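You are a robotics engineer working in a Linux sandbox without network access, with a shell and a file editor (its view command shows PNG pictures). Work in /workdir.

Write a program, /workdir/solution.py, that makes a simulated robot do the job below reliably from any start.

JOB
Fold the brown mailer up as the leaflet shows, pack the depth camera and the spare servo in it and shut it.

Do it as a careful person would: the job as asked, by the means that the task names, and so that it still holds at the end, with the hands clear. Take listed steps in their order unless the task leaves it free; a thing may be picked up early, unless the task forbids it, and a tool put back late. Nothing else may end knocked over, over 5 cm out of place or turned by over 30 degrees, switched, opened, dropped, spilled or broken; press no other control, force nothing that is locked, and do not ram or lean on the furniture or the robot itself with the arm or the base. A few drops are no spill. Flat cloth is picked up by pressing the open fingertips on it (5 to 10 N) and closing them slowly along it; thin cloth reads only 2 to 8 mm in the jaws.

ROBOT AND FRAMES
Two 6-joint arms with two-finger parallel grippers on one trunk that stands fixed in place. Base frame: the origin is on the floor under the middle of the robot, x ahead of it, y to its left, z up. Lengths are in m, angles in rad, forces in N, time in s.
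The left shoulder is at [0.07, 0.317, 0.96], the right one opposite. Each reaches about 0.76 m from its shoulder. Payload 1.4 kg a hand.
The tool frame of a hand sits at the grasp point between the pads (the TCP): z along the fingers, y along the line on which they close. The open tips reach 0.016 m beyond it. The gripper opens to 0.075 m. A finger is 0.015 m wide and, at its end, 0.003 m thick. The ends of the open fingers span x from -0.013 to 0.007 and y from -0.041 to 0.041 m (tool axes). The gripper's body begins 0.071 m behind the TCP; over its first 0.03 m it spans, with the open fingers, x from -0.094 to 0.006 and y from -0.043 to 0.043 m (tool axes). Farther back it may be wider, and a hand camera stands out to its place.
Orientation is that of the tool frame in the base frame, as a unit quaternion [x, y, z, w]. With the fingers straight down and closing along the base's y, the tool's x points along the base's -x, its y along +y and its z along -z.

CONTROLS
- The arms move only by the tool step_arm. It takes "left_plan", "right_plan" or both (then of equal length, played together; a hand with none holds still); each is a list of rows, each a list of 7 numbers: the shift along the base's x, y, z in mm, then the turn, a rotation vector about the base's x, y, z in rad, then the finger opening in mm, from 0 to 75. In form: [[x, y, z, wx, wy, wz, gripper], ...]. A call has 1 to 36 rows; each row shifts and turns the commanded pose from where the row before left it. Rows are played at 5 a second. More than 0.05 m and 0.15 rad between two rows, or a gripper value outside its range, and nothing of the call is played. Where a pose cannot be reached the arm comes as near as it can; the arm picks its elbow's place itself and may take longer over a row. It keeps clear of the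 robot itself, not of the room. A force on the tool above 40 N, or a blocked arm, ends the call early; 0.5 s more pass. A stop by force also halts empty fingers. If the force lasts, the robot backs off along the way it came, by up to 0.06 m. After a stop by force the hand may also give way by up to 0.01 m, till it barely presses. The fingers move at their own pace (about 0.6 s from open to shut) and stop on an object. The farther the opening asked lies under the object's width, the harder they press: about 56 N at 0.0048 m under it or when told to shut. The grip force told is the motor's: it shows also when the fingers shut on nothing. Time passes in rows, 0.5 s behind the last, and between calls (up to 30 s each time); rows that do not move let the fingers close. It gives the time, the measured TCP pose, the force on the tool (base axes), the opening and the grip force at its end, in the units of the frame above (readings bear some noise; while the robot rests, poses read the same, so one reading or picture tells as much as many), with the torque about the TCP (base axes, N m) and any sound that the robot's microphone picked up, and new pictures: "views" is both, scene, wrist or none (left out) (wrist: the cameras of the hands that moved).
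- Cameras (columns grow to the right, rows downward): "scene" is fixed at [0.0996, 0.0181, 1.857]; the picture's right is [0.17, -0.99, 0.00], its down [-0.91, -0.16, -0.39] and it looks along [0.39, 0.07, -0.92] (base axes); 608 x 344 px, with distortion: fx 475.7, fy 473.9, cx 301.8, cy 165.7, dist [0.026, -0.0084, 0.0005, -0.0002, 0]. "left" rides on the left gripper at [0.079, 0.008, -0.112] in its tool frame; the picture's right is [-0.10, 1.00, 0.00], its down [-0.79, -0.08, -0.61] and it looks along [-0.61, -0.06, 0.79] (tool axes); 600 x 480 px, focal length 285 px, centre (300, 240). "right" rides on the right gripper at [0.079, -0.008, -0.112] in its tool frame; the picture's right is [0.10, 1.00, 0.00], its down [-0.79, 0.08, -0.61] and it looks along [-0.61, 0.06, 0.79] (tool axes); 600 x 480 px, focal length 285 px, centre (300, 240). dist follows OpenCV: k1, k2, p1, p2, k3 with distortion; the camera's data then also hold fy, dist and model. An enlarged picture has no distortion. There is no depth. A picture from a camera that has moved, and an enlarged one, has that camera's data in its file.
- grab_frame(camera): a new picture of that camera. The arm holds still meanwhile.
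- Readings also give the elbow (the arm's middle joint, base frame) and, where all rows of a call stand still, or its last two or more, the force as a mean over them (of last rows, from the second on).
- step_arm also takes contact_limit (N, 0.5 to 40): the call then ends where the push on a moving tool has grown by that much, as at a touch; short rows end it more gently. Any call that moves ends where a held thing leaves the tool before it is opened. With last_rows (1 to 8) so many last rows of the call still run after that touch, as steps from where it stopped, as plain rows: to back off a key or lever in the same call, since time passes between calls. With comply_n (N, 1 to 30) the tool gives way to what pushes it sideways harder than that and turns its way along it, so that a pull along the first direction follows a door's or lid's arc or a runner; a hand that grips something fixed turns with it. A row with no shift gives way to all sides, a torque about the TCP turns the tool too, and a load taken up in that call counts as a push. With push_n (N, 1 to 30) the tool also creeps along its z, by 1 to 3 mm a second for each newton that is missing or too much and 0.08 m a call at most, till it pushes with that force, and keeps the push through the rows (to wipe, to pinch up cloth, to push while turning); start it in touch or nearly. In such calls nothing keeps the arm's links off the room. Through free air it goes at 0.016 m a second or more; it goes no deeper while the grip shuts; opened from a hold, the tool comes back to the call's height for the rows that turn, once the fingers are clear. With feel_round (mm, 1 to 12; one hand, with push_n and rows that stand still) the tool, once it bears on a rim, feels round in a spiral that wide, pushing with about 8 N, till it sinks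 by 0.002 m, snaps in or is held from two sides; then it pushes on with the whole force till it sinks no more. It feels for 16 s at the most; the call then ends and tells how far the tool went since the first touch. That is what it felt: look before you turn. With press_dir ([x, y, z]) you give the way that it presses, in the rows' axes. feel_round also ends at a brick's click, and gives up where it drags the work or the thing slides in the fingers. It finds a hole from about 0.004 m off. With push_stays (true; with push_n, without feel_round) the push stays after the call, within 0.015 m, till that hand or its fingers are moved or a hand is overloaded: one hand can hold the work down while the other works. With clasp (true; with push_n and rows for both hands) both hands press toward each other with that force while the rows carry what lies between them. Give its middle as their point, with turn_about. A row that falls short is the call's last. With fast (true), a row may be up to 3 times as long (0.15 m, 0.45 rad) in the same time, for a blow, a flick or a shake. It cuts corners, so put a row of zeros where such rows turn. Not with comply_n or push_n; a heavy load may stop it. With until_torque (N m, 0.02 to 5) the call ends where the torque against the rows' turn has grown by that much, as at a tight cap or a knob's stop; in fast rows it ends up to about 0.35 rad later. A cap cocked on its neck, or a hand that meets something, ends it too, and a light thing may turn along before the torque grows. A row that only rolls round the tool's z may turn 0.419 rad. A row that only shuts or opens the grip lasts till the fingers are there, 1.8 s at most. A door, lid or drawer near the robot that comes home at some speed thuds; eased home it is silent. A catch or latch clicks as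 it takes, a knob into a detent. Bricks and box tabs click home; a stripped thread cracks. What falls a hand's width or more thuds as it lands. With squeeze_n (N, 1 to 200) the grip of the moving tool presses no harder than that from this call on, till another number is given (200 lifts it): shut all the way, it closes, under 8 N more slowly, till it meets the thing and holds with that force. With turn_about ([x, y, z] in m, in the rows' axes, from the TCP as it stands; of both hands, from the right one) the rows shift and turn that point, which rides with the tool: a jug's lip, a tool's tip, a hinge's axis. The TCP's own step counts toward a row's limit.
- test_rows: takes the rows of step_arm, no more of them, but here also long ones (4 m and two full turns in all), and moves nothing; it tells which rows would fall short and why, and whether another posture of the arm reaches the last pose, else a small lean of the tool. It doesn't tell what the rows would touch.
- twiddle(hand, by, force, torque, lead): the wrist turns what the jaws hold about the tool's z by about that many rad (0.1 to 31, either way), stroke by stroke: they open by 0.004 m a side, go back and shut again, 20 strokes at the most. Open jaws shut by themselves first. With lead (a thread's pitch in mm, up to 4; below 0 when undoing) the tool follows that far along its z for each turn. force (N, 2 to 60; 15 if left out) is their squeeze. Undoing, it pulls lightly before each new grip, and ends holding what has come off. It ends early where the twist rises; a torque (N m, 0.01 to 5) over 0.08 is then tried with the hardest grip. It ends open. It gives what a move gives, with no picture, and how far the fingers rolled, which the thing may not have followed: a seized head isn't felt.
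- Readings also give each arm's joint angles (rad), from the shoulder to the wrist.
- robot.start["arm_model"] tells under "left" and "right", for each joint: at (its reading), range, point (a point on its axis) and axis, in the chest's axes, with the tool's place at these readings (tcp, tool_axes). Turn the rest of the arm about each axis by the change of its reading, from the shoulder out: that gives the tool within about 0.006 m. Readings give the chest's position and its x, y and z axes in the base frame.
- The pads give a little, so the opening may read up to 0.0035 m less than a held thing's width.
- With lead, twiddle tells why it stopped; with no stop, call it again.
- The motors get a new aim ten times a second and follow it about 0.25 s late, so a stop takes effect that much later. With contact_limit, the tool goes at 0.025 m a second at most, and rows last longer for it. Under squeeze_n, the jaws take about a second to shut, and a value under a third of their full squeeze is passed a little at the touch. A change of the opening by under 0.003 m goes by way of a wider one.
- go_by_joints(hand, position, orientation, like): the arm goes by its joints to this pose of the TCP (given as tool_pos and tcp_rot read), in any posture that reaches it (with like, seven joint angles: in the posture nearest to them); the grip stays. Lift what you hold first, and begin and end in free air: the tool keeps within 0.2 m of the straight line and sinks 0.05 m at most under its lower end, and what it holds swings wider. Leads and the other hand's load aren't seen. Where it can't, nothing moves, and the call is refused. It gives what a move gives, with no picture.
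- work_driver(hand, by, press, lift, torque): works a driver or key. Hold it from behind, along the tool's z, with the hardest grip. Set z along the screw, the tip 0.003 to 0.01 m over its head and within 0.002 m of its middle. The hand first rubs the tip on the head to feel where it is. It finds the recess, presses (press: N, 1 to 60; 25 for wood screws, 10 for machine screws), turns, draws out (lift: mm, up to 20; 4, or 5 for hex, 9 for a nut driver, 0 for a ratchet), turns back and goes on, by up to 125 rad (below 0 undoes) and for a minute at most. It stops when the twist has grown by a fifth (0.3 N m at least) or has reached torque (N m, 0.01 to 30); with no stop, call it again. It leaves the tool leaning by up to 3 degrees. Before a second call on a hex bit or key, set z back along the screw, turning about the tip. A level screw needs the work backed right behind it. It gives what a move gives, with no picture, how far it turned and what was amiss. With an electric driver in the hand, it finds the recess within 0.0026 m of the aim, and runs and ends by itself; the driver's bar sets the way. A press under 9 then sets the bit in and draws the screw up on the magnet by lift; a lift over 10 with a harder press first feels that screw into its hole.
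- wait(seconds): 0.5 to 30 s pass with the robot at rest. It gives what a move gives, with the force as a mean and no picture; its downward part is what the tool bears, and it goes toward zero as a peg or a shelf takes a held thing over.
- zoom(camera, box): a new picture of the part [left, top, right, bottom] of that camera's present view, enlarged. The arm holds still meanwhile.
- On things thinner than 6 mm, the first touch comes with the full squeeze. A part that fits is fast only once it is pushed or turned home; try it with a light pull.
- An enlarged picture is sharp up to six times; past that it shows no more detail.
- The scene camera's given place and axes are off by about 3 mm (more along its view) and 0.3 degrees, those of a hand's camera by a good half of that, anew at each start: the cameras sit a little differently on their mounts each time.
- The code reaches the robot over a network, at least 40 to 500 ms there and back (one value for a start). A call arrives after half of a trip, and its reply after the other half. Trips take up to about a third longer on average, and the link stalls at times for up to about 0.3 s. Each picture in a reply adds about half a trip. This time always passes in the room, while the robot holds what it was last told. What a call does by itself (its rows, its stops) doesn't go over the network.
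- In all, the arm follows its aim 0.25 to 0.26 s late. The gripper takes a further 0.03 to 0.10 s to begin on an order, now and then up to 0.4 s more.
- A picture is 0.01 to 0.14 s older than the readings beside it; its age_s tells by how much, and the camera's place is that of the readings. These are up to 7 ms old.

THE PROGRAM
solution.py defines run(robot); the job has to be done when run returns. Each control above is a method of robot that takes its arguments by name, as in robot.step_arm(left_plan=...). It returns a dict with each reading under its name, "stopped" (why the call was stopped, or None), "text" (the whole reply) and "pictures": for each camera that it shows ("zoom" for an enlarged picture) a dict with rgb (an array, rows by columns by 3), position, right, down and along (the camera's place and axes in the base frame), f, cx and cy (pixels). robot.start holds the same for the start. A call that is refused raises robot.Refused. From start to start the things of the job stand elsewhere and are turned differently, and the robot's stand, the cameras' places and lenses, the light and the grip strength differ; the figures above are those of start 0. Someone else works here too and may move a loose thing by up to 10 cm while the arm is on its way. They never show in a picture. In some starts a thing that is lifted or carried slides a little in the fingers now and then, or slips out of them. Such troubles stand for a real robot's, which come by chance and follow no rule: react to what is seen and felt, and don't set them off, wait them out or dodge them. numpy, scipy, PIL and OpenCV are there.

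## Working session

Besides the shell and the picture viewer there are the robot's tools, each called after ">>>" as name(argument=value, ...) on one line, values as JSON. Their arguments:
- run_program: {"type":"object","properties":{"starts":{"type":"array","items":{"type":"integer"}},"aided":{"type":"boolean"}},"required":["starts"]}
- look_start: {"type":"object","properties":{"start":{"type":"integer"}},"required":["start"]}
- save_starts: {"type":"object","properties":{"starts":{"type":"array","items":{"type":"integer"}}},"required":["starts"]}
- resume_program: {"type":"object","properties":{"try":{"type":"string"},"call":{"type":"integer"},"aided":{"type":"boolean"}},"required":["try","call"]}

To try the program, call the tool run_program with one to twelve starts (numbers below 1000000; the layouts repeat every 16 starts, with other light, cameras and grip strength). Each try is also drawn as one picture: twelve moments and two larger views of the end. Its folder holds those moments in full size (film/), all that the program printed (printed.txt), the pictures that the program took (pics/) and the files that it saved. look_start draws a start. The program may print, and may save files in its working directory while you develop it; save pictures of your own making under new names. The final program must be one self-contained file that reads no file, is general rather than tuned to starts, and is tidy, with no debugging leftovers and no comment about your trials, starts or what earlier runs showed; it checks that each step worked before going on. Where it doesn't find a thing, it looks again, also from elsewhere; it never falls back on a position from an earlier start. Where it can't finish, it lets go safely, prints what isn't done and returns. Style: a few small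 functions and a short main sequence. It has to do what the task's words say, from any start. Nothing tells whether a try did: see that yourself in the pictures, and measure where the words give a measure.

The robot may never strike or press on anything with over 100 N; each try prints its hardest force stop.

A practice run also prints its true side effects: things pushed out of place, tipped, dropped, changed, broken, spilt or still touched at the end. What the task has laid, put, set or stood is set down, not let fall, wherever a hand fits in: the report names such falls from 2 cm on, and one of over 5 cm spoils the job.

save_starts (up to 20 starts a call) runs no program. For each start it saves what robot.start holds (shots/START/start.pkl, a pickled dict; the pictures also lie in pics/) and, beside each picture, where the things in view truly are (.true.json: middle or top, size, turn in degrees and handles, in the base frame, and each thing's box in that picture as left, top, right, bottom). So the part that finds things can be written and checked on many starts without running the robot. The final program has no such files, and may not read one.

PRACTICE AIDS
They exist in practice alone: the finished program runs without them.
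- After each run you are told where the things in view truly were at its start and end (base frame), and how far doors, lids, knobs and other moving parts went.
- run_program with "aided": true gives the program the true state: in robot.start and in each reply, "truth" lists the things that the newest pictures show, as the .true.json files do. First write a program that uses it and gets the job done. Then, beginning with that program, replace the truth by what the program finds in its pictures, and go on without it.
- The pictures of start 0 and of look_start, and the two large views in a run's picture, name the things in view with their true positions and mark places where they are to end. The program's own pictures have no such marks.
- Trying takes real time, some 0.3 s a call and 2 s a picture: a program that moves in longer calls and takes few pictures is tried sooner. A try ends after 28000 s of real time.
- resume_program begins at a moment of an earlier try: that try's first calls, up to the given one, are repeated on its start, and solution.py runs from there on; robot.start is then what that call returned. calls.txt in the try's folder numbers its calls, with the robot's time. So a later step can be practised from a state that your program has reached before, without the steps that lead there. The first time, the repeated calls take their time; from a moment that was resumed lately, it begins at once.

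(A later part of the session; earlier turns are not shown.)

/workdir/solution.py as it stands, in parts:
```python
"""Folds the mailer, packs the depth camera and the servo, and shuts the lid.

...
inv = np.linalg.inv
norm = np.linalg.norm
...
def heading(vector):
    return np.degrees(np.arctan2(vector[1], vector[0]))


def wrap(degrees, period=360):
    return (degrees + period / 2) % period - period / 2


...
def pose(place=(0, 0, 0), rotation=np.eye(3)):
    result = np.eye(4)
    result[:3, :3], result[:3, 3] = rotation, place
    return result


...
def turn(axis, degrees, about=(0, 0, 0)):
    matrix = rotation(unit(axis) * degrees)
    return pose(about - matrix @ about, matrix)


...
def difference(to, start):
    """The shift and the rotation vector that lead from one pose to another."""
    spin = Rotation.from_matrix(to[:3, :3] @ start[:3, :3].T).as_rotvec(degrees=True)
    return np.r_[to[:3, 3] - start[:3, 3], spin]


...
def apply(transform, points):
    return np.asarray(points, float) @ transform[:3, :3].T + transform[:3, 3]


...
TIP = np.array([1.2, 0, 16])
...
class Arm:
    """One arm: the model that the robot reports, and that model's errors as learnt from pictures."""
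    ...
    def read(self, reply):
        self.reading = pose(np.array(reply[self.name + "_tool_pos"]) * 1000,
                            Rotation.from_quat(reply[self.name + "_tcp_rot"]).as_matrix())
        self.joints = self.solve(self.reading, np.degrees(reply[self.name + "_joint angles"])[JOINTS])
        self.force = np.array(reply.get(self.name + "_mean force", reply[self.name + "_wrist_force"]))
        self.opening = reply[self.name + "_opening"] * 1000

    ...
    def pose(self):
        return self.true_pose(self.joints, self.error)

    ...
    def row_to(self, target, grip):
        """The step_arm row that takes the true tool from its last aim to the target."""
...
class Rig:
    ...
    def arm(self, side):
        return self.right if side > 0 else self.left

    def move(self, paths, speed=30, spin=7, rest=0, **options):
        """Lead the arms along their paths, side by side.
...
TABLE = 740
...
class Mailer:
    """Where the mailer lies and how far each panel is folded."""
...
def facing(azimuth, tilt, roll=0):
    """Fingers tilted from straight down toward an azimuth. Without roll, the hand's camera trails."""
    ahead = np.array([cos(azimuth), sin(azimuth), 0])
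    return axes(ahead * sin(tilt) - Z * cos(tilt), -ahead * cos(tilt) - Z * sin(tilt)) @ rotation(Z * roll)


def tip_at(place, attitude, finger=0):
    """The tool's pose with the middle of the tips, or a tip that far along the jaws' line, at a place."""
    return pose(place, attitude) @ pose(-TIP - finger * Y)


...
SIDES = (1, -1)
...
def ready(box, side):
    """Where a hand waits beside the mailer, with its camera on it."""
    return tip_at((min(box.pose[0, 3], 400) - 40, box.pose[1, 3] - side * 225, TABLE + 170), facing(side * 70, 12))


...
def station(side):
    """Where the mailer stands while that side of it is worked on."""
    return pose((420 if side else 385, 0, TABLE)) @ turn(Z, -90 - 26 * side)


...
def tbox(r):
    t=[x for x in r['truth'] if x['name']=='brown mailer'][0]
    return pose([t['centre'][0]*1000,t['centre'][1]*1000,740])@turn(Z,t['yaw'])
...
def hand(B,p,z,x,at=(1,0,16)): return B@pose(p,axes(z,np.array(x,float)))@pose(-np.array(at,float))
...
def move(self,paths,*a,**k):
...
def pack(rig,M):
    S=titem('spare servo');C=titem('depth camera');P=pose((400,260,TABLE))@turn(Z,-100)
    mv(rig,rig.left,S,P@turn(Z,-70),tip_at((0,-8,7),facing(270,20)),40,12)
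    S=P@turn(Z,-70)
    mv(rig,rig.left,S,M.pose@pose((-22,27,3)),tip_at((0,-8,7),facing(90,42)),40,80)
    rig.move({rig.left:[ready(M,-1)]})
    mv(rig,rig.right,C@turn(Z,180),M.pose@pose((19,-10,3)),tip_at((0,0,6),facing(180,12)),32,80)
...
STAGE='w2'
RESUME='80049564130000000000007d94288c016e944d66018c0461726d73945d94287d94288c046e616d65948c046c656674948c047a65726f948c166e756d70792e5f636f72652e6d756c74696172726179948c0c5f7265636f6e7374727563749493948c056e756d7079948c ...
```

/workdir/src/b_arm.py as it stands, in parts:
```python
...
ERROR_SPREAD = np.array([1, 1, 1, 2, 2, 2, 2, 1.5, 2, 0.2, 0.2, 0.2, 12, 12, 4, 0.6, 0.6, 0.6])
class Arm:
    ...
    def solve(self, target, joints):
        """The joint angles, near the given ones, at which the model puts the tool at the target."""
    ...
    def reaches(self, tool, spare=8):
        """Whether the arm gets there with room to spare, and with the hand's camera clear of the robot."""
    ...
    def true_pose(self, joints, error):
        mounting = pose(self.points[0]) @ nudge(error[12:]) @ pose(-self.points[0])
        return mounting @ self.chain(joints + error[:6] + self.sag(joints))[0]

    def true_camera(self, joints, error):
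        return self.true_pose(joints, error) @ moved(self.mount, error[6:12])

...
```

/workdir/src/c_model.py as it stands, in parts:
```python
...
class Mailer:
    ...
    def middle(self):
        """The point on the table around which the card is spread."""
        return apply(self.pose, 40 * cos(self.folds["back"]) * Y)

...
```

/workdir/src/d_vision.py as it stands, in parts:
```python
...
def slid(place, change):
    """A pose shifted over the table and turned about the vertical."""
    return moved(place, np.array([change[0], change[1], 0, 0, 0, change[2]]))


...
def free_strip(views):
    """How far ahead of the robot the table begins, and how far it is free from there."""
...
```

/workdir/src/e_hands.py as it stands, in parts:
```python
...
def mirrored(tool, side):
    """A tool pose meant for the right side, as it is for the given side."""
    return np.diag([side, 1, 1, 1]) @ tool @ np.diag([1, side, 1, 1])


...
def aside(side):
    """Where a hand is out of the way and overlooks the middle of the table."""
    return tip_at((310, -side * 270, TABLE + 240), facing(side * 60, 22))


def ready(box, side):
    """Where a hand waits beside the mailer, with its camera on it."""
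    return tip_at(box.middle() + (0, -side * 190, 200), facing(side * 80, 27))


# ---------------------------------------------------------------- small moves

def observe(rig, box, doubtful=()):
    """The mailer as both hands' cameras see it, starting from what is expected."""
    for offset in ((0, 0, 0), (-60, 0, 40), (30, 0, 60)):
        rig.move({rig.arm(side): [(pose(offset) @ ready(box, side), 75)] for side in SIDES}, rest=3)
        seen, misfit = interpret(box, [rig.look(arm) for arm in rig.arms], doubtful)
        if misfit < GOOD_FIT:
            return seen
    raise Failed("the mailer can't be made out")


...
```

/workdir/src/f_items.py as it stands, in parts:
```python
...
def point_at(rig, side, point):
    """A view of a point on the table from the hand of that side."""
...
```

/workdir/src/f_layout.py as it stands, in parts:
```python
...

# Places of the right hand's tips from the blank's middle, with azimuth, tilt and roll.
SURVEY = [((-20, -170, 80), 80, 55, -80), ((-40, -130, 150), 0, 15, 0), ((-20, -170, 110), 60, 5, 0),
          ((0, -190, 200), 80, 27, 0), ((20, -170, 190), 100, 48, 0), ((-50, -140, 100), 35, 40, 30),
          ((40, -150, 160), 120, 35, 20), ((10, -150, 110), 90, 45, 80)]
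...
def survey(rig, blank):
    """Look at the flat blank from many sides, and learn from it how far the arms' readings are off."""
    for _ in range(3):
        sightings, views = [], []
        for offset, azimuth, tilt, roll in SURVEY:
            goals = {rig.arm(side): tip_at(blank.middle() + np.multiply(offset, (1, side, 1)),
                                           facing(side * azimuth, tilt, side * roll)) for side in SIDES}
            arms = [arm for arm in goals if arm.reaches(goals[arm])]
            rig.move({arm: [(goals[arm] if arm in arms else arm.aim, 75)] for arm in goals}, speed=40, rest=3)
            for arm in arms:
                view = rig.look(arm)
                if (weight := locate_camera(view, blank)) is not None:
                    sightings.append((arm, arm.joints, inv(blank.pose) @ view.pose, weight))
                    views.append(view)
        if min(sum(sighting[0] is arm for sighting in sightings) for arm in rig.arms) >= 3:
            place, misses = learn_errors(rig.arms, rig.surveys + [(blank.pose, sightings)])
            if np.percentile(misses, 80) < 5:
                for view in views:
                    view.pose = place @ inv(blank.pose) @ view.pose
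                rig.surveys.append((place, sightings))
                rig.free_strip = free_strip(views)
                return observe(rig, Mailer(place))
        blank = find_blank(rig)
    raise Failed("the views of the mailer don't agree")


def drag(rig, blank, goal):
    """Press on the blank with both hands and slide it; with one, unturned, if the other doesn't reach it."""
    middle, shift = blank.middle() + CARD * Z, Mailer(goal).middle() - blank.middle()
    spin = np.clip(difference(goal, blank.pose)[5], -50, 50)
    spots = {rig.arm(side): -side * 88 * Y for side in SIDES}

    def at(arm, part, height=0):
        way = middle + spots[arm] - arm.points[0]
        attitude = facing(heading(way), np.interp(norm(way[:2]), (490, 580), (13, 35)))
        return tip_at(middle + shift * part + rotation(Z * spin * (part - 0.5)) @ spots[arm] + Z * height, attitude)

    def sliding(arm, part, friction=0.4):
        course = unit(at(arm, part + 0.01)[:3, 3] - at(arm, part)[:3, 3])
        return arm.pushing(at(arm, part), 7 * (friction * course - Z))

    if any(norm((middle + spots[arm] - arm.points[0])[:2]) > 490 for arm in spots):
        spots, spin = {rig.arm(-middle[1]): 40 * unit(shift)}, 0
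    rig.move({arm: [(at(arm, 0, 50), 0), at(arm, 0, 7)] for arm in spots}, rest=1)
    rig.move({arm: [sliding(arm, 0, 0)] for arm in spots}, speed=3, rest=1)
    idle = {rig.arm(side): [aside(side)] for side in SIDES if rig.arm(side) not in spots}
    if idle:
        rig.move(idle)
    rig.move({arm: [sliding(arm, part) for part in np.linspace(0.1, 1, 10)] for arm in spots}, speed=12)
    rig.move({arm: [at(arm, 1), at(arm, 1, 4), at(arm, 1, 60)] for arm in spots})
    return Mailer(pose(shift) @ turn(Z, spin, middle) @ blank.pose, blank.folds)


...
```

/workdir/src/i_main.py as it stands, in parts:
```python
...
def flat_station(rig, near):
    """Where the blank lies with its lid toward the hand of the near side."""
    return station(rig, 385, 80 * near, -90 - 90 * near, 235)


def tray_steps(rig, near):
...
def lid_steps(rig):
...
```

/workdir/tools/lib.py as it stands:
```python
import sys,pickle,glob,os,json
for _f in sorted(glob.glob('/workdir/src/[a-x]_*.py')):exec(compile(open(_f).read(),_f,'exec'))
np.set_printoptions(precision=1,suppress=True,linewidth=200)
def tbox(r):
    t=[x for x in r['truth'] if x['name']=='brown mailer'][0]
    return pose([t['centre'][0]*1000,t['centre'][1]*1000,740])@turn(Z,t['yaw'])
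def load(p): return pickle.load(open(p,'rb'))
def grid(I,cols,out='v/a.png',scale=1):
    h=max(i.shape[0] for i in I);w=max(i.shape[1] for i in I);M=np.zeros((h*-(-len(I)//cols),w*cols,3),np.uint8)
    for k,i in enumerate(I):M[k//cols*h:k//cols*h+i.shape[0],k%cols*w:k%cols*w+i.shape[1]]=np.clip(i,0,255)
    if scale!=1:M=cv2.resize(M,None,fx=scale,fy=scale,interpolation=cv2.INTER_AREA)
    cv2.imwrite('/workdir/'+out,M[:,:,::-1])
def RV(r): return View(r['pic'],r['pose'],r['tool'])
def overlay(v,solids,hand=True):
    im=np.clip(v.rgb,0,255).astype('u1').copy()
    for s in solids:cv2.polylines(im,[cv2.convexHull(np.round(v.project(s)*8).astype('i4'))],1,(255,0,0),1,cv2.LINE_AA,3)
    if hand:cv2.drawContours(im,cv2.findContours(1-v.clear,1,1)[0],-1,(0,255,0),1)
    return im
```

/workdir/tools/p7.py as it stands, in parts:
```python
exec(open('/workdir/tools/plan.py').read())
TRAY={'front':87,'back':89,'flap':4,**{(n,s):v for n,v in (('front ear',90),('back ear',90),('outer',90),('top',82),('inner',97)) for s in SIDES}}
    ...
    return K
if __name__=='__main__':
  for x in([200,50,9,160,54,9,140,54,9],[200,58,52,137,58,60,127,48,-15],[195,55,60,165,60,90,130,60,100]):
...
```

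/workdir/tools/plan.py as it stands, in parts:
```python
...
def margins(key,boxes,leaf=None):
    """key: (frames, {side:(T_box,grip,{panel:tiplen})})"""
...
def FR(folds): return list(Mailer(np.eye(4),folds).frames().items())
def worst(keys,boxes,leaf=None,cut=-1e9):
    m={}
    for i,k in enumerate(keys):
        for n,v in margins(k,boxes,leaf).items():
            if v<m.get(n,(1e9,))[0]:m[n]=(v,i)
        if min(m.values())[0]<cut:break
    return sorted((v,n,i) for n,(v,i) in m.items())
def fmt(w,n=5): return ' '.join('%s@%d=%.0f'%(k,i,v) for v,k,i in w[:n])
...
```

```bash
cd /workdir && ls runs/051*/ runs/051*/pics | head -30; du -sh runs; df -h . | tail -1; cat > src/y_dev.py <<'E'


# ================= DEV ONLY
import pickle,traceback,sys
np.set_printoptions(precision=1,suppress=True,linewidth=200)
def mlog(*a):
    with open('moves.txt','a') as f: print(*a,file=f)
def log(*a):
    mlog(*a)
    with open('log.txt','a') as f: print(*a,file=f)
SHORT={'left lid wing':'Lw','right lid wing':'Rw','lid':'lid','tuck flap':'flap','back wall':'B','front wall':'F','left back ear':'LB','right back ear':'RB','left front ear':'LF','right front ear':'RF','left outer wall':'Lo','right outer wall':'Ro','left wall top':'Lt','right wall top':'Rt','left inner wall':'Li','right inner wall':'Ri'}
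LONG={'lid':'lid','flap':'flap','B':'back','F':'front',**{a+k:(n,s) for a,s in(('L',-1),('R',1)) for k,n in dict(w='wing',B='back ear',F='front ear',o='outer',t='top',i='inner').items()}}
def tthing(r,name='brown mailer'):
    for t in r.get('truth',[]):
        if t['name']==name:return pose([t['centre'][0]*1000,t['centre'][1]*1000,740])@turn(Z,t['yaw']+90*(name=='spare servo')),t
    return None,None
def tang(r):
    T={SHORT[x['name'][13:]]:x for x in r.get('truth',[]) if 'now' in x and x['name'][13:] in SHORT};A={k:round(x['now'],1) for k,x in T.items()};B=tthing(r)[0]
    if B is not None:
        for w,ks,sg in(('B',('LB','RB'),1),('F',('LF','RF'),-1)):
            for k in ks:
                if w not in A and k in T:a=np.array(T[k]['axis'])@B[:3,:3];a*=np.sign(a[2]+.01*sg*a[1]);A[w]=round(np.degrees(np.arctan2(a[2],sg*a[1])),1)
        if 'B' not in A and 'lid' in T:p=apply(inv(B),np.array(T['lid']['pivot'])*1000);A['B']=round(np.degrees(np.arctan2(p[2]-1.5,p[1]-51.5)),1)
    return A
class G: B=None;A={};shown={};lastB=None;items={};k=0;rec=[];ck={}
class Proxy:
    def __init__(s,robot,n=0): s.robot=robot;s.start=s.last=robot.start;s.n=n;s.Refused=robot.Refused;s.time=robot.start.get('time',0)
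    def __getattr__(s,k):
        def f(**kw):
            s.n+=1;r=getattr(s.robot,k)(**kw);s.last=r;s.time=r.get('time',s.time);G.A.update(tang(r))
            if tthing(r)[1]:G.B=tthing(r)[0]
            for n in('spare servo','depth camera'):
                if tthing(r,n)[1]:G.items[n[-5:]]=tthing(r,n)
            ex=[l for l in r['text'].split('\n') if l and not any(k in l for k in('tool_pos','tcp_rot','force:','moment','opening','joint angles','elbow','chest','time:','joints allow','stops so far'))]
            if ex and k not in('zoom','grab_frame'):log(s.n,'!!',' '.join(ex)[:200])
            return r
        return f
def hook(owner,name):
    def deco(f):
        old=owner[name] if isinstance(owner,dict) else getattr(owner,name);new=lambda *a,**k:f(old,*a,**k)
        owner.__setitem__(name,new) if isinstance(owner,dict) else setattr(owner,name,new)
    return deco
def P3(T): return '(%.0f %.0f %.0f)'%(T[0,3],T[1,3],heading(T[:,0]))
def E3(T,B,per=360): d=difference(T,B);return 'e(%.0f %.0f %.0f)'%(d[0],d[1],wrap(d[5],per))
@hook(Rig,'look')
def _(old,rig,arm):
    v=old(rig,arm);v.meta=dict(n=G.p.n,pic={k:x for k,x in G.p.last['pictures'][arm.name].items() if k!='rgb'},pose=v.pose,arm=arm.name,joints=arm.joints,tool=arm.pose,B=G.B,A=dict(G.A),items=dict(G.items),png=cv2.imencode('.png',G.p.last['pictures'][arm.name]['rgb'])[1]);G.rec.append(v.meta);return v
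@hook(Rig,'move')
def _(old,rig,paths,*a,**k):
    try:old(rig,paths,*a,**k)
    finally:
        B,t=tthing(G.p.last);o=[G.p.n,sys._getframe(2).f_code.co_name[:9]];F=G.B if G.B is not None else G.job.box.pose if G.job.box else np.eye(4)
        for a in paths:
            f=a.force@F[:3,:3];o+=[a.name[0]+'(%.0f %.0f %.0f)'%tuple(apply(inv(F)@a.pose,TIP))+('F(%.0f %.0f %.0f)'%tuple(f) if norm(f)>7 else '')+('g%.1f'%a.opening if .3<a.opening<74 else '')]
        if t:
            d=difference(B,G.lastB if G.lastB is not None else B);G.lastB=B
            if abs(d).max()>1.5:o+=['d(%.0f %.0f %.0f)'%(*(d[:3]@B[:3,:3])[:2],d[5])]
            if t['tilt']:o+=['tilt%d'%t['tilt']]
        for n,v in sorted(G.A.items()):
            if abs(v-G.shown.get(n,0))>1.2:o+=['%s=%.0f'%(n,v)];G.shown[n]=v
        mlog(*o)
@hook(globals(),'interpret')
def _(old,M,V,doubtful):
    S,mf=old(M,V,doubtful);V[-1].meta.update(M=(M.pose,M.folds),doubtful=list(doubtful),S=(S.pose,S.folds))
    log(G.p.n,' see',P3(S.pose),E3(S.pose,G.B) if G.B is not None else '','mf%.2f'%mf,*['%s=%.0f'%(k,S.folds[n])+('/%.0f'%G.A[k] if k in G.A else '') for k,n in LONG.items() if n in doubtful or k in G.A and abs(S.folds[n]-G.A[k])>(4 if type(n) is str else 9)]);return S,mf
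@hook(globals(),'learn_errors')
def _(old,arms,surveys):
    P,m=old(arms,surveys);log(G.p.n,' learn',E3(P,G.B) if G.B is not None else '',len(m),'med %.1f max %.1f'%(np.median(m),m.max()));mlog(*[a.error for a in arms]);return P,m
@hook(globals(),'free_strip')
def _(old,V): r=old(V);log('  strip',*r);return r
@hook(globals(),'match')
def _(old,v,item,places):
    P=old(v,item,places);v.meta.update(item=item.name,places=places);t=G.items.get(item.name[-5:])
    (log if P is not None or len(places)<4 else mlog)(G.p.n,' ',item.name,'-' if P is None else P3(P)+(E3(P,t[0],360 if item is SERVO else 180)+('tilt%d'%t[1]['tilt'] if t[1].get('tilt') else '') if t else ''));return P
@hook(globals(),'back_off')
def _(old,rig): log(G.p.n,'FAILED',sys.exc_info()[1]);old(rig)
class Stop(Exception): pass
def staged(name):
    @hook(Job,name)
    def _(old,job,*a):
        G.job=job
        if getattr(G,'busy',0):return old(job,*a)
        G.k+=1;rig=job.rig
        if CK and G.k<=CK['k']:
            if G.k==1:job.box=Mailer(*CK['box']);job.near=CK['near'];G.A.update(CK['A']);G.shown.update(CK['A'])
            return
        if G.k>UNTIL:raise Stop
        G.busy=1;old(job,*a);G.busy=0
        rig.move({rig.left:[rig.left.aim]})
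        G.ck[G.k]=pickle.dumps(dict(k=G.k,n=G.p.n,arms=[a.__dict__ for a in rig.arms],strip=rig.free_strip,box=(job.box.pose,job.box.folds),near=job.near,A=G.A));log(G.p.n,'== %d'%G.k,job.title,'t=%.0f'%G.p.time)
for _n in('lay_out','do','pack'):staged(_n)
@hook(Rig,'__init__')
def _(old,rig,robot):
    if not CK:return old(rig,robot)
    rig.robot=robot;rig.left,rig.right=rig.arms=Arm.__new__(Arm),Arm.__new__(Arm);rig.heard='';rig.surveys=[];rig.free_strip=CK['strip']
    for a,d in zip(rig.arms,CK['arms']):a.__dict__=d
@hook(globals(),'run')
def _(old,robot):
    global CK
    CK=pickle.loads(bytes.fromhex(RESUME)) if RESUME else None
    G.p=Proxy(robot,CK['n'] if CK else 0)
    try: old(G.p)
    except Stop: pass
    except Exception: log(traceback.format_exc()[-450:]);print('EXC')
    finally: pickle.dump(G.rec,open('rec.pkl','wb'));pickle.dump(G.ck,open('ck.pkl','wb'));log('end t=%.0f'%G.p.time)
E
cat > tools/build.py <<'E'
#!/usr/bin/env python3
"""build.py final | build.py UNTIL [RUNNUMBER STAGE]"""
import sys,glob,pickle,os
os.chdir('/workdir');fin=sys.argv[1]=='final'
src=''.join(open(f).read() for f in sorted(glob.glob('src/[a-%s]_*.py'%('x' if fin else 'y'))))
if not fin:
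    src+='\nUNTIL=%s\n'%sys.argv[1]
    if os.path.exists('exp/patch.py'):src+=open('exp/patch.py').read();print('WITH PATCH')
    if len(sys.argv)>2:
        run=glob.glob('runs/%03d_*'%int(sys.argv[2]))[0];b=pickle.load(open(run+'/ck.pkl','rb'))[int(sys.argv[3])]
        print('resume',run[5:],'call',pickle.loads(b)['n']);src+=f'RESUME={b.hex()!r}\n'
    else: src+='RESUME=None\n'
compile(src,'s','exec');open('solution.py','w').write(src)
E
cat > tools/dry.py <<'E'
exec(open('/workdir/tools/plan.py').read())
EDGE={2:350,**dict.fromkeys((0,9,11,14),300),**dict.fromkeys((4,7,8,13,15),250),**dict.fromkeys((1,3,6,10),200),5:150,12:150}
def truth(s):
    T={t['name']:t for f in glob.glob('/workdir/shots/%d/pics/*true.json'%s) for t in json.load(open(f))['things']}
    return {n[-5:]:pose([T[n]['centre'][0]*1000,T[n]['centre'][1]*1000,740])@turn(Z,T[n]['yaw']+90*(n=='spare servo')) for n in('brown mailer','spare servo','depth camera')}
class Dry(Rig):
    def __init__(s,n):
        S=load('/workdir/shots/%d/start.pkl'%n);s.left,s.right=s.arms=Arm(S,'left'),Arm(S,'right');s.rows=[];s.heard='';s.T=truth(n)
        s.free_strip=(EDGE[n],{5:575,12:610}.get(n,EDGE[n]+450))
    def look(s,a):return None
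    def play(s,rows,opt):
        f=sys._getframe(2)
        for i in range(len(next(iter(rows.values())))):
            for a in rows:a.row_to(*rows[a][i]);a.joints=a.aim_joints+1e-6;a.opening=max(a.grip,2.5)
            s.rows.append(('%s:%d'%(f.f_code.co_name,f.f_lineno),{k:(s.arm(k).aim,s.arm(k).grip) for k in SIDES}))
        s.heard='click'
    def report(s,before,after,limit=3):
        by={};out=[]
        for tag,h in s.rows:by.setdefault(tag,[]).append(h)
        for i,(tag,H) in enumerate(by.items()):
            box=after if tag[:4] in('obse','lies') else before;panels=i<2 or tag[:4] in('obse','lies','poin','pack','pick') or tag.startswith('fold_ear:') and 0
            F=FR(box.folds) if panels else []
            K=[(F,{k:(inv(box.pose)@T,g,{'x':0}) for k,(T,g) in h.items()}) for h in H[::-max(1,len(H)//12)]]
            w=[x for x in worst(K,[box.pose],s.free_strip[1]+15-box.pose[0,3]) if x[0]<limit]
            if w:out+=['%s[%d] %s'%(tag,len(K),fmt(w,3))]
        s.rows=[];return out
Arm.pushing=lambda s,t,f,finger=0:t
def observe(rig,box,doubtful=()):
    rig.move({rig.arm(k):[(ready(box,k),75)] for k in SIDES});return box
def find(rig,item):
    point_at(rig,item.side,np.array([420,-item.side*350,TABLE]));return rig.T[item.name[-5:]]
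def parking_place(rig,item,place,box):
    P=pose((max(rig.free_strip[0]+85,380),-item.side*max(425,295-item.side*box.middle()[1]),TABLE));point_at(rig,item.side,P[:3,3]);rig.T[item.name[-5:]]=P@turn(Z,-50*(item is SERVO));return P
match=lambda v,i,p:p[0];check_grip=lambda *a:0
def survey(rig,blank):
    n=''
    for offset,azimuth,tilt,roll in SURVEY:
        goals={rig.arm(side):tip_at(blank.middle()+np.multiply(offset,(1,side,1)),facing(side*azimuth,tilt,side*roll)) for side in SIDES}
        arms=[a for a in goals if a.reaches(goals[a])];n+=''.join(a.name[0] for a in arms)+' '
        rig.move({a:[(goals[a] if a in arms else a.aim,75)] for a in goals},speed=40)
    if n.count('rl')<len(SURVEY):print('  survey',n)
    return observe(rig,blank)
def find_blank(rig):
    rig.move({rig.arm(k):[(aside(k),75)] for k in SIDES});return Mailer(rig.T['ailer'])
def dry(n,full=True):
    print('layout',n);r=Dry(n);j=Job(r)
    def go(f,*a):
        b=j.box or Mailer(r.T['ailer']);f(*a)
        for l in r.report(b,j.box):print('  ',j.title[-12:],l)
    go(j.lay_out)
    if full:
        for st in tray_steps(r,j.near):go(j.do,st)
        for it in ITEMS:j.box=Mailer(station(r,390,0,-125,200),j.box.folds);go(j.pack,it)
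        for st in lid_steps(r):go(j.do,st)
if __name__=='__main__':
    for a in sys.argv[1:]:
        try:dry(int(a.rstrip('f')),a[-1]=='f')
        except Failed as e:print('  FAILED',e)
E
time python3 tools/dry.py 0 2 6 12 5 10 15 2>&1 | cut -c1-150
```

```text
runs/051_start11/:
calls.txt
ck_fl.pkl
ck_sh.pkl
film
film.png
log.txt
mech.pkl
pics
printed.txt
rec.pkl
solution.py

runs/051_start11/pics:
439_left.json
439_left.png
440_right.json
440_right.png
441_zoom.json
441_zoom.png
455_left.json
455_left.png
456_right.json
456_right.png
457_zoom.json
457_zoom.png
663M	runs
/dev/vda        252G  2.1G   80G   3% /
layout 0
  survey  l l   rl   
  survey  rl rl rl rl rl  rl 
   e mailer out observe:29[15] Rreach@8=-17 Lj4@8=-16 Lreach@8=-4
   e mailer out point_at:46[14] Lj4@13=2
   e mailer out drag:64[13] Rreach@6=-27 Lj4@12=-7 Lreach@12=-2
   e mailer out drag:65[8] Rreach@4=-27
   e mailer out drag:68[14] Rreach@13=-16
layout 2
  survey  rl rl rl  rl  rl 
  survey  rl rl rl r rl  rl 
   e mailer out find_blank:44[10] Lbase@4=-1
   e mailer out observe:29[14] Lreach@12=-0 Rreach@12=-0
layout 6
  survey  rl rl rl l rl  rl 
  survey  rl rl rl rl rl  rl 
layout 12
  survey  rl rl rl rl  rl rl 
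  survey  rl rl rl rl  l rl 
   e mailer out survey:40[14] Rbase@13=-10 Lbase@13=-7
   e mailer out drag:64[21] Rbody@11=-3
   e mailer out drag:65[8] Rbody@4=-9
layout 5
  survey  rl rl rl rl  r rl 
  survey  rl rl rl rl  rl rl 
layout 10
  survey  rl rl rl l rl  rl 
  survey  rl rl rl rl rl  rl 
layout 15
  survey  rl l r  rl  r 
  survey  rl rl rl rl rl  rl 
   e mailer out observe:29[13] Rreach@11=-0
real	0m25.500s
user	0m24.506s
sys	0m0.212s
```

```bash
cd /workdir && python3 - <<'E'
s=open('src/e_hands.py').read()
a=s.index('def ready(');b=s.index('# ---------------------------------------------------------------- small')
s=s[:a]+'''def beside(box, side, offset=(0, -190, 195), attitude=(80, 28, 0)):
    """A pose beside the mailer, or as near to that as is within easy reach, described for the right hand."""
    x, y, _ = box.middle()
    return mirrored(tip_at(np.add((np.clip(x, 340, 420), min(side * y, 50), TABLE), offset), facing(*attitude)), side)


'''+s[b:]
s=s.replace("pose(offset) @ ready(box, side)","pose(offset) @ beside(box, side)")
open('src/e_hands.py','w').write(s)
s=open('src/f_layout.py').read()
s=s.replace('''        for offset, azimuth, tilt, roll in SURVEY:
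            goals = {rig.arm(side): tip_at(blank.middle() + np.multiply(offset, (1, side, 1)),
                                           facing(side * azimuth, tilt, side * roll)) for side in SIDES}
''','''        for viewpoint in SURVEY:
            goals = {rig.arm(side): beside(blank, side, *viewpoint) for side in SIDES}
''')
s=s.replace('''    rig.move({arm: [(at(arm, 0, 50), 0), at(arm, 0, 7)] for arm in spots}, rest=1)
''','''    idle = {rig.arm(side): [aside(side)] for side in SIDES}
    rig.move(idle | {arm: [(at(arm, 0, 50), 0), at(arm, 0, 7)] for arm in spots}, rest=1)
''').replace('''    idle = {rig.arm(side): [aside(side)] for side in SIDES if rig.arm(side) not in spots}
    if idle:
        rig.move(idle)
''','')
open('src/f_layout.py','w').write(s)
s=open('tools/dry.py').read()
s=s.replace('ready(box,k)','beside(box,k)').replace("for offset,azimuth,tilt,roll in SURVEY","for vp in SURVEY").replace("tip_at(blank.middle()+np.multiply(offset,(1,side,1)),facing(side*azimuth,tilt,side*roll))","beside(blank,side,*vp)")
open('tools/dry.py','w').write(s)
E
cat > tools/design.py <<'E'
__name__='x';exec(open('/workdir/tools/dry.py').read())
r=Dry(11);j=Job(r);W=[]
for near in(1,-1):
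    j.box=Mailer(flat_station(r,near))
    for st in [*tray_steps(r,near),*lid_steps(r)]:j.do(st)
a=r.right;W=[h[1][0] for t,h in r.rows if t[:4] in('kink','hold','take','insi','roll','seat','shut','rais') and h[1][0][2,3]<900][::23]
Q=[a.solve(T,a.zero) for T in W];B=Mailer(pose((385,40,740))@turn(Z,180));c=B.middle()
def J(f):
    g=lambda v:inv(slid(pose(c),v[18:]))@f(v[:18]);b=g(np.zeros(21));return np.array([difference(g(e*.01),b)/.01 for e in np.eye(21)]).T
JW=np.vstack([J(lambda e:a.true_pose(q,e)@pose(TIP))[:3] for q in Q]);print(len(Q))
def info(vp):
    q=a.solve(beside(B,1,*vp),a.zero);K=J(lambda e:a.true_camera(q,e))/np.array([.9,.9,.7,.2,.2,.15])[:,None];return K.T@K
P0=np.diag(np.r_[1/ERROR_SPREAD**2,1e-4,1e-4,1e-4])
cost=lambda I:np.sqrt(np.trace(JW@inv(P0+I)@JW.T)/len(Q))
def ok(vp):
    T=beside(B,1,*vp);C=T@a.mount;l=apply(inv(C),c);u=l[:2]/l[2]*285+(300,240)
    if not(170<u[0]<430 and 70<u[1]<235):return 0
    for x,y in((340,40),(340,-40),(420,40),(420,-40)):
        b=Mailer(pose((x,y+40,740))@turn(Z,180))
        if not a.reaches(beside(b,1,*vp)):return 0
        m=margins(([],{k:(inv(b.pose)@beside(b,k,*vp),75,{'x':0}) for k in SIDES}),[b.pose],225)
        if m['arms']<40 or min(m.values())<5 or m['Rtable']<45:return 0
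    return 1
print('old',cost(2*sum(info(v) for v in SURVEY if a.reaches(beside(B,1,*v)))))
rng=np.random.default_rng(0);C=[]
for _ in range(9000):
    v=(rng.uniform((-10,-24,6,0,0,-11),(10,-8,22,15,6,11)).round()*10).astype(int).tolist();v=(tuple(v[:3]),tuple(v[3:]))
    if ok(v):C.append((v,info(v)))
print(len(C));S=C[:7]
for it in range(3):
    for k in range(7):
        R=sum(s[1] for i,s in enumerate(S) if i!=k);S[k]=min(C,key=lambda s:cost(2*(R+s[1])))
print(cost(2*sum(s[1] for s in S)))
for v,_ in sorted(S,key=lambda s:a.solve(beside(B,1,*s[0]),a.zero)[5]):print(v,a.solve(beside(B,1,*v),a.zero))
E
time python3 tools/design.py
```

```text
88Traceback (most recent call last):
  File "/workdir/tools/design.py", line 24, in <module>
    print('old',cost(2*sum(info(v) for v in SURVEY if a.reaches(beside(B,1,*v)))))
                       ~~~^^^^^^^^^^^^^^^^^^^^^^^^^^^^^^^^^^^^^^^^^^^^^^^^^^^^^^
  File "/workdir/tools/design.py", line 24, in <genexpr>
    print('old',cost(2*sum(info(v) for v in SURVEY if a.reaches(beside(B,1,*v)))))
                                                                ~~~~~~^^^^^^^^
TypeError: beside() takes from 2 to 4 positional arguments but 6 were given

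real	0m43.351s
user	0m43.259s
sys	0m0.219s
```

```bash
cd /workdir && sed -i "s/^print('old'.*/SURVEY=[(v[0],v[1:]) for v in SURVEY];print('old',cost(2*sum(info(v) for v in SURVEY if a.reaches(beside(B,1,*v)))))/" tools/design.py && time python3 tools/design.py
```

```text
88
old 1.2671423973547924
0Traceback (most recent call last):
  File "/workdir/tools/design.py", line 32, in <module>
    R=sum(s[1] for i,s in enumerate(S) if i!=k);S[k]=min(C,key=lambda s:cost(2*(R+s[1])))
                                                     ~~~^^^^^^^^^^^^^^^^^^^^^^^^^^^^^^^^^
ValueError: min() iterable argument is empty

real	1m27.766s
user	1m27.727s
sys	0m0.213s
```

```bash
cd /workdir && python3 - <<'E'
s=open('tools/design.py').read()
s=s.replace("for near in(1,-1):","for near in(1,):")
s=s.replace("        if m['arms']<40","        WHY[min(m,key=m.get)]+=1\n        if m['arms']<40").replace("def ok(vp):","import collections;WHY=collections.Counter()\ndef ok(vp):").replace("print(len(C));","print(len(C),WHY);")
s=s.replace("        if not a.reaches(beside(b,1,*vp)):return 0","        if not a.reaches(beside(b,1,*vp)):WHY['reach%d,%d'%(x,y)]+=1;return 0")
s=s.replace("((340,40),(340,-40),(420,40),(420,-40))","((385,40),(385,-40),(345,-40),(420,40))").replace("170<u[0]<430 and 70<u[1]<235","120<u[0]<480 and 50<u[1]<250").replace("(-10,-24,6,0,0,-11),(10,-8,22,15,6,11)","(-8,-20,6,0,0,-11),(10,-5,20,15,6,11)")
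open('tools/design.py','w').write(s)
E
time python3 tools/design.py 2>&1 | tail -12
```

```text
45
old 1.2738127739331413
0 Counter({'Lreach': 3124, 'reach385,40': 2006, 'Lbody': 636, 'Lj6': 202})
Traceback (most recent call last):
  File "/workdir/tools/design.py", line 34, in <module>
    R=sum(s[1] for i,s in enumerate(S) if i!=k);S[k]=min(C,key=lambda s:cost(2*(R+s[1])))
                                                     ~~~^^^^^^^^^^^^^^^^^^^^^^^^^^^^^^^^^
ValueError: min() iterable argument is empty
real	1m26.260s
user	1m24.204s
sys	0m0.208s
```

```bash
cd /workdir && python3 - <<'E'
s=open('src/e_hands.py').read()
s=s.replace('''    return mirrored(tip_at(np.add((np.clip(x, 340, 420), min(side * y, 50), TABLE), offset), facing(*attitude)), side)
''','''    place = np.add((np.clip(x, 340, 420), min(side * y, 50), TABLE), offset) * (1, side, 1)
    return tip_at(place, facing(*np.multiply(attitude, (side, 1, side))))
''')
open('src/e_hands.py','w').write(s)
E
sed -i 's/range(9000)/range(5000)/' tools/design.py; time python3 tools/design.py 2>&1 | tail -12
```

```text
40
old 1.260240799803909
1034 Counter({'reach385,40': 1132, 'Rj4': 1037, 'Lj4': 1021, 'arms': 762, 'Lj6': 617, 'Lj5': 463, 'Rj6': 441, 'Rbase': 422, 'Rj5': 408, 'Lbase': 169, 'Rreach': 167, 'reach420,40': 52, 'Lreach': 39, 'reach385,-40': 33, 'Rbody': 31, 'reach345,-40': 29, 'Rleaf': 28, 'Lleaf': 27, 'Lbody': 19, 'Lnear': 18, 'Rnear': 17})
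0.7290958165878462
((-40, -140, 180), (140, 0, 0)) [  37.1    9.8  104.    66.2   90.  -102.9]
((-60, -130, 60), (150, 30, 30)) [ 26.3  34.5 100.2  63.1  65.4 -97.6]
((70, -190, 70), (90, 60, 40)) [ -4.1  48.6  86.2  52.3  30.3 -58.2]
((40, -120, 130), (20, 60, -60)) [ 37.9   8.1 149.1 -35.9 105.5 -50.8]
((40, -120, 130), (20, 60, -60)) [ 37.9   8.1 149.1 -35.9 105.5 -50.8]
((-20, -110, 160), (50, 0, 90)) [25.4 24.  90.  66.  90.  65.4]
((-10, -80, 70), (50, 50, 90)) [ 17.9  20.5 148.  -33.8  66.   68. ]
real	1m40.423s
user	1m40.191s
sys	0m0.206s
```

```bash
cd /workdir && python3 - <<'E'
s=open('src/f_layout.py').read()
a=s.index('# Places of');b=s.index('\n\ndef find_blank')
s=s[:a]+'''# Viewpoints of the right hand: its place from the blank's middle; its azimuth, tilt and roll.
SURVEY = [((-40, -140, 180), (138, 0, 0)), ((-50, -135, 70), (148, 30, 30)), ((60, -190, 80), (90, 57, 40)),
          ((0, -170, 190), (100, 45, 0)), ((40, -130, 130), (20, 58, -60)), ((-20, -120, 160), (50, 0, 90)),
          ((-10, -90, 75), (50, 50, 90))]
'''+s[b:]
open('src/f_layout.py','w').write(s)
E
(python3 tools/dry.py 0 1 3 4 6 7 8 9 5f > /tmp/d1.txt 2>&1 &  python3 tools/dry.py 10 11 12 13 14 15 2f > /tmp/d2.txt 2>&1; wait); cut -c1-130 /tmp/d1.txt /tmp/d2.txt
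```

```text
layout 0
  survey r r r r rl rl rl 
   e mailer out observe:29[14] Lj4@10=1
layout 1
  survey r r r r rl rl rl 
   e mailer out find_blank:44[10] Rbase@4=1
layout 3
  survey r r r r rl rl rl 
layout 4
layout 6
  survey l l rl l rl rl rl 
layout 7
  survey r r r r rl rl rl 
layout 8
  survey r rl rl r rl rl rl 
layout 9
  survey r r r r rl rl rl 
layout 5
   e front wall kink:20[5] Rfloor@0=-3
   he tuck flap kink:20[5] Llid@0=-3
   he back wall fold_back:50[6] Lj5@2=1
   e front wall hold_down:88[8] Llid@0=1
   e front wall fold_front:72[14] arms@1=-0
   e front wall insist:108[20] arms@18=2
   e front wall fold_front:74[14] arms@13=-0
   old the ears take:93[13] Rflap@0=-1 Rlid@0=-1
   old the ears take:94[10] Llid@5=-3 L(wing,-1)@5=-2 Lflap@5=-2
   old the ears fold_ear:89[15] Lbody@6=-13
   old the ears fold_ear:90[10] Lbody@3=-11
   old the ears fold_ear:92[13] Lbody@4=2
   old the ears take:94[5] Lfront@0=-3
   old the ears fold_ear:89[15] Rbody@6=-11
   old the ears fold_ear:90[10] Rbody@4=-11
   old the ears fold_ear:92[13] Rbody@4=-1
   ide walls in seat_tab:149[4] Rbody@1=-0
   ide walls in let_go:100[4] Rbody@0=0
   ide walls in let_go:101[4] Rbody@0=0
   ide walls in seat_tab:149[4] Lbody@1=-0
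   ide walls in let_go:100[4] Lbody@0=0
   ide walls in let_go:101[4] Lbody@0=0
   depth camera pack:146[13] R(wing,1)@4=-1 Rflap@3=-0
    lid's wings take:94[5] Rflap@0=-3 Rlid@0=-3
    lid's wings carry:114[16] Rj4@0=-0 Rreach@0=2
    lid's wings carry:115[1] Rj4@0=1 Rreach@0=2
    lid's wings fold_wing:25[6] Rj4@0=1 Rreach@0=2
    lid's wings fold_wing:26[5] Rj4@0=1 Rreach@0=2
    lid's wings fold_wing:28[13] Rj4@0=1 Rreach@0=2
    lid's wings insist:108[20] Rj4@0=1 Rreach@0=2
    lid's wings fold_wing:30[16] Rj4@0=1 Rreach@0=2
    lid's wings let_go:100[4] Rj4@2=1 Rreach@2=2
    lid's wings let_go:101[4] Rj4@0=-25 Rreach@0=-16
    lid's wings observe:29[10] Rj4@9=-19 Rreach@9=-5
    lid's wings take:94[5] Lflap@0=-3 Llid@0=-3
    lid's wings carry:114[16] Lj4@0=-0 Lreach@0=2
    lid's wings carry:115[1] Lj4@0=1 Lreach@0=2
    lid's wings fold_wing:25[6] Lj4@0=1 Lreach@0=2
    lid's wings fold_wing:26[5] Lj4@0=1 Lreach@0=2
    lid's wings fold_wing:28[13] Lj4@0=1 Lreach@0=2
    lid's wings insist:108[20] Lj4@0=1 Lreach@0=2
    lid's wings fold_wing:30[16] Lj4@0=1 Lreach@0=2
    lid's wings let_go:100[4] Lj4@2=1 Lreach@0=2
    lid's wings let_go:101[4] Lj4@0=-25 Lreach@0=-16
    lid's wings observe:29[10] Lj4@9=-19 Lreach@9=-5
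   he tuck flap take:93[22] Rfront@0=-3
   he tuck flap take:94[10] Lflap@0=-3 Rfront@0=-3
   he tuck flap fold_flap:45[12] arms@0=2
   he tuck flap fold_flap:46[11] arms@10=2
   he tuck flap let_go:100[8] Rbody@0=-8
   he tuck flap let_go:101[6] Rbody@2=-10
   he tuck flap carry:114[16] Rbody@0=-8
   he tuck flap carry:115[1] Rbody@0=-8
   he tuck flap observe:29[10] R(wing,1)@6=-3 Rlid@5=-2 Rflap@6=-1
   shut the lid shut_lid:77[14] Lflap@12=-3 Rback@0=-3 Rlid@0=-3
layout 10
layout 11
   e mailer out find_blank:44[10] Rbase@4=-1
layout 12
   e mailer out drag:64[21] Rbody@11=-3
   e mailer out drag:65[8] Rbody@4=-9
layout 13
  survey r rl rl r rl rl rl 
layout 14
  survey l rl rl l rl rl rl 
layout 15
  survey r r r r rl rl rl 
layout 2
  survey r rl rl rl rl rl rl 
   e mailer out find_blank:44[10] Lbase@4=-1
   e front wall kink:20[5] Lfloor@0=-3
   e front wall kink:25[10] Lreach@0=1
   e front wall kink:26[3] Lreach@0=1
   e front wall kink:27[7] Lreach@5=1 Lj4@5=2
   he tuck flap kink:20[5] Rlid@0=-3
   he back wall fold_back:50[6] Rj5@2=1
   e front wall fold_front:68[20] Rreach@0=-1
   e front wall hold_down:88[8] Rlid@0=1 Rreach@7=2
   e front wall fold_front:72[14] arms@0=-1
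   e front wall insist:108[20] arms@16=-1
   e front wall fold_front:74[14] arms@13=-1
   e front wall fold_front:75[15] Rreach@7=-1
   old the ears take:93[13] Lflap@0=-1 Llid@0=-1
   old the ears take:94[10] Rlid@5=-3 R(wing,1)@5=-2 Rflap@5=-2
   old the ears take:94[5] Rfront@0=-3
   e side walls take:93[9] Lreach@4=-3 Lj4@4=3
   e side walls let_go:101[4] Lreach@0=-3 Lj4@0=3
   e side walls observe:29[14] Lreach@13=2
   depth camera pack:146[13] R(wing,1)@4=-1 Rflap@3=-0
    lid's wings take:94[5] Rflap@0=-3 Rlid@0=-3
    lid's wings carry:114[16] Rreach@0=-33 Rj4@0=-14
    lid's wings carry:115[1] Rreach@0=-32 Rj4@0=-14
    lid's wings fold_wing:25[6] Rreach@0=-32 Rj4@0=-14 Lj4@0=2
    lid's wings fold_wing:26[5] Rreach@0=-32 Rj4@0=-14
    lid's wings fold_wing:28[13] Rreach@0=-32 Rj4@0=-14
    lid's wings insist:108[20] Rreach@0=-32 Rj4@0=-14
    lid's wings fold_wing:30[16] Rreach@0=-32 Rj4@0=-14
    lid's wings let_go:100[4] Rreach@2=-32 Rj4@2=-14
    lid's wings let_go:101[4] Rreach@0=-50 Rj4@0=-25
    lid's wings observe:29[10] Rreach@9=-38 Rj4@9=-22
    lid's wings take:94[5] Lflap@0=-3 Llid@0=-3
    lid's wings carry:114[16] Lreach@0=-33 Lj4@0=-14
    lid's wings carry:115[1] Lreach@0=-32 Lj4@0=-14
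    lid's wings fold_wing:25[6] Lreach@0=-32 Lj4@0=-14 Rj4@0=2
    lid's wings fold_wing:26[5] Lreach@0=-32 Lj4@0=-14
    lid's wings fold_wing:28[13] Lreach@0=-32 Lj4@0=-14
    lid's wings insist:108[23] Lreach@0=-32 Lj4@0=-14
    lid's wings fold_wing:30[16] Lreach@0=-32 Lj4@0=-14
    lid's wings let_go:100[4] Lreach@2=-32 Lj4@2=-14
    lid's wings let_go:101[4] Lreach@0=-50 Lj4@0=-25
    lid's wings observe:29[10] Lreach@9=-38 Lj4@9=-22
   he tuck flap take:93[22] Lreach@4=-18 Lj4@4=-11 Rfront@0=-3
   he tuck flap take:94[10] Lreach@0=-8 Lflap@0=-3 Rfront@0=-3
   he tuck flap fold_flap:45[12] arms@0=2
   he tuck flap fold_flap:46[11] arms@10=2
   he tuck flap observe:29[10] R(wing,1)@7=-3 Rflap@6=-1
   shut the lid shut_lid:72[15] Lreach@3=3
   shut the lid shut_lid:77[14] Lflap@12=-3 Rback@0=-3 Rlid@0=-3
```

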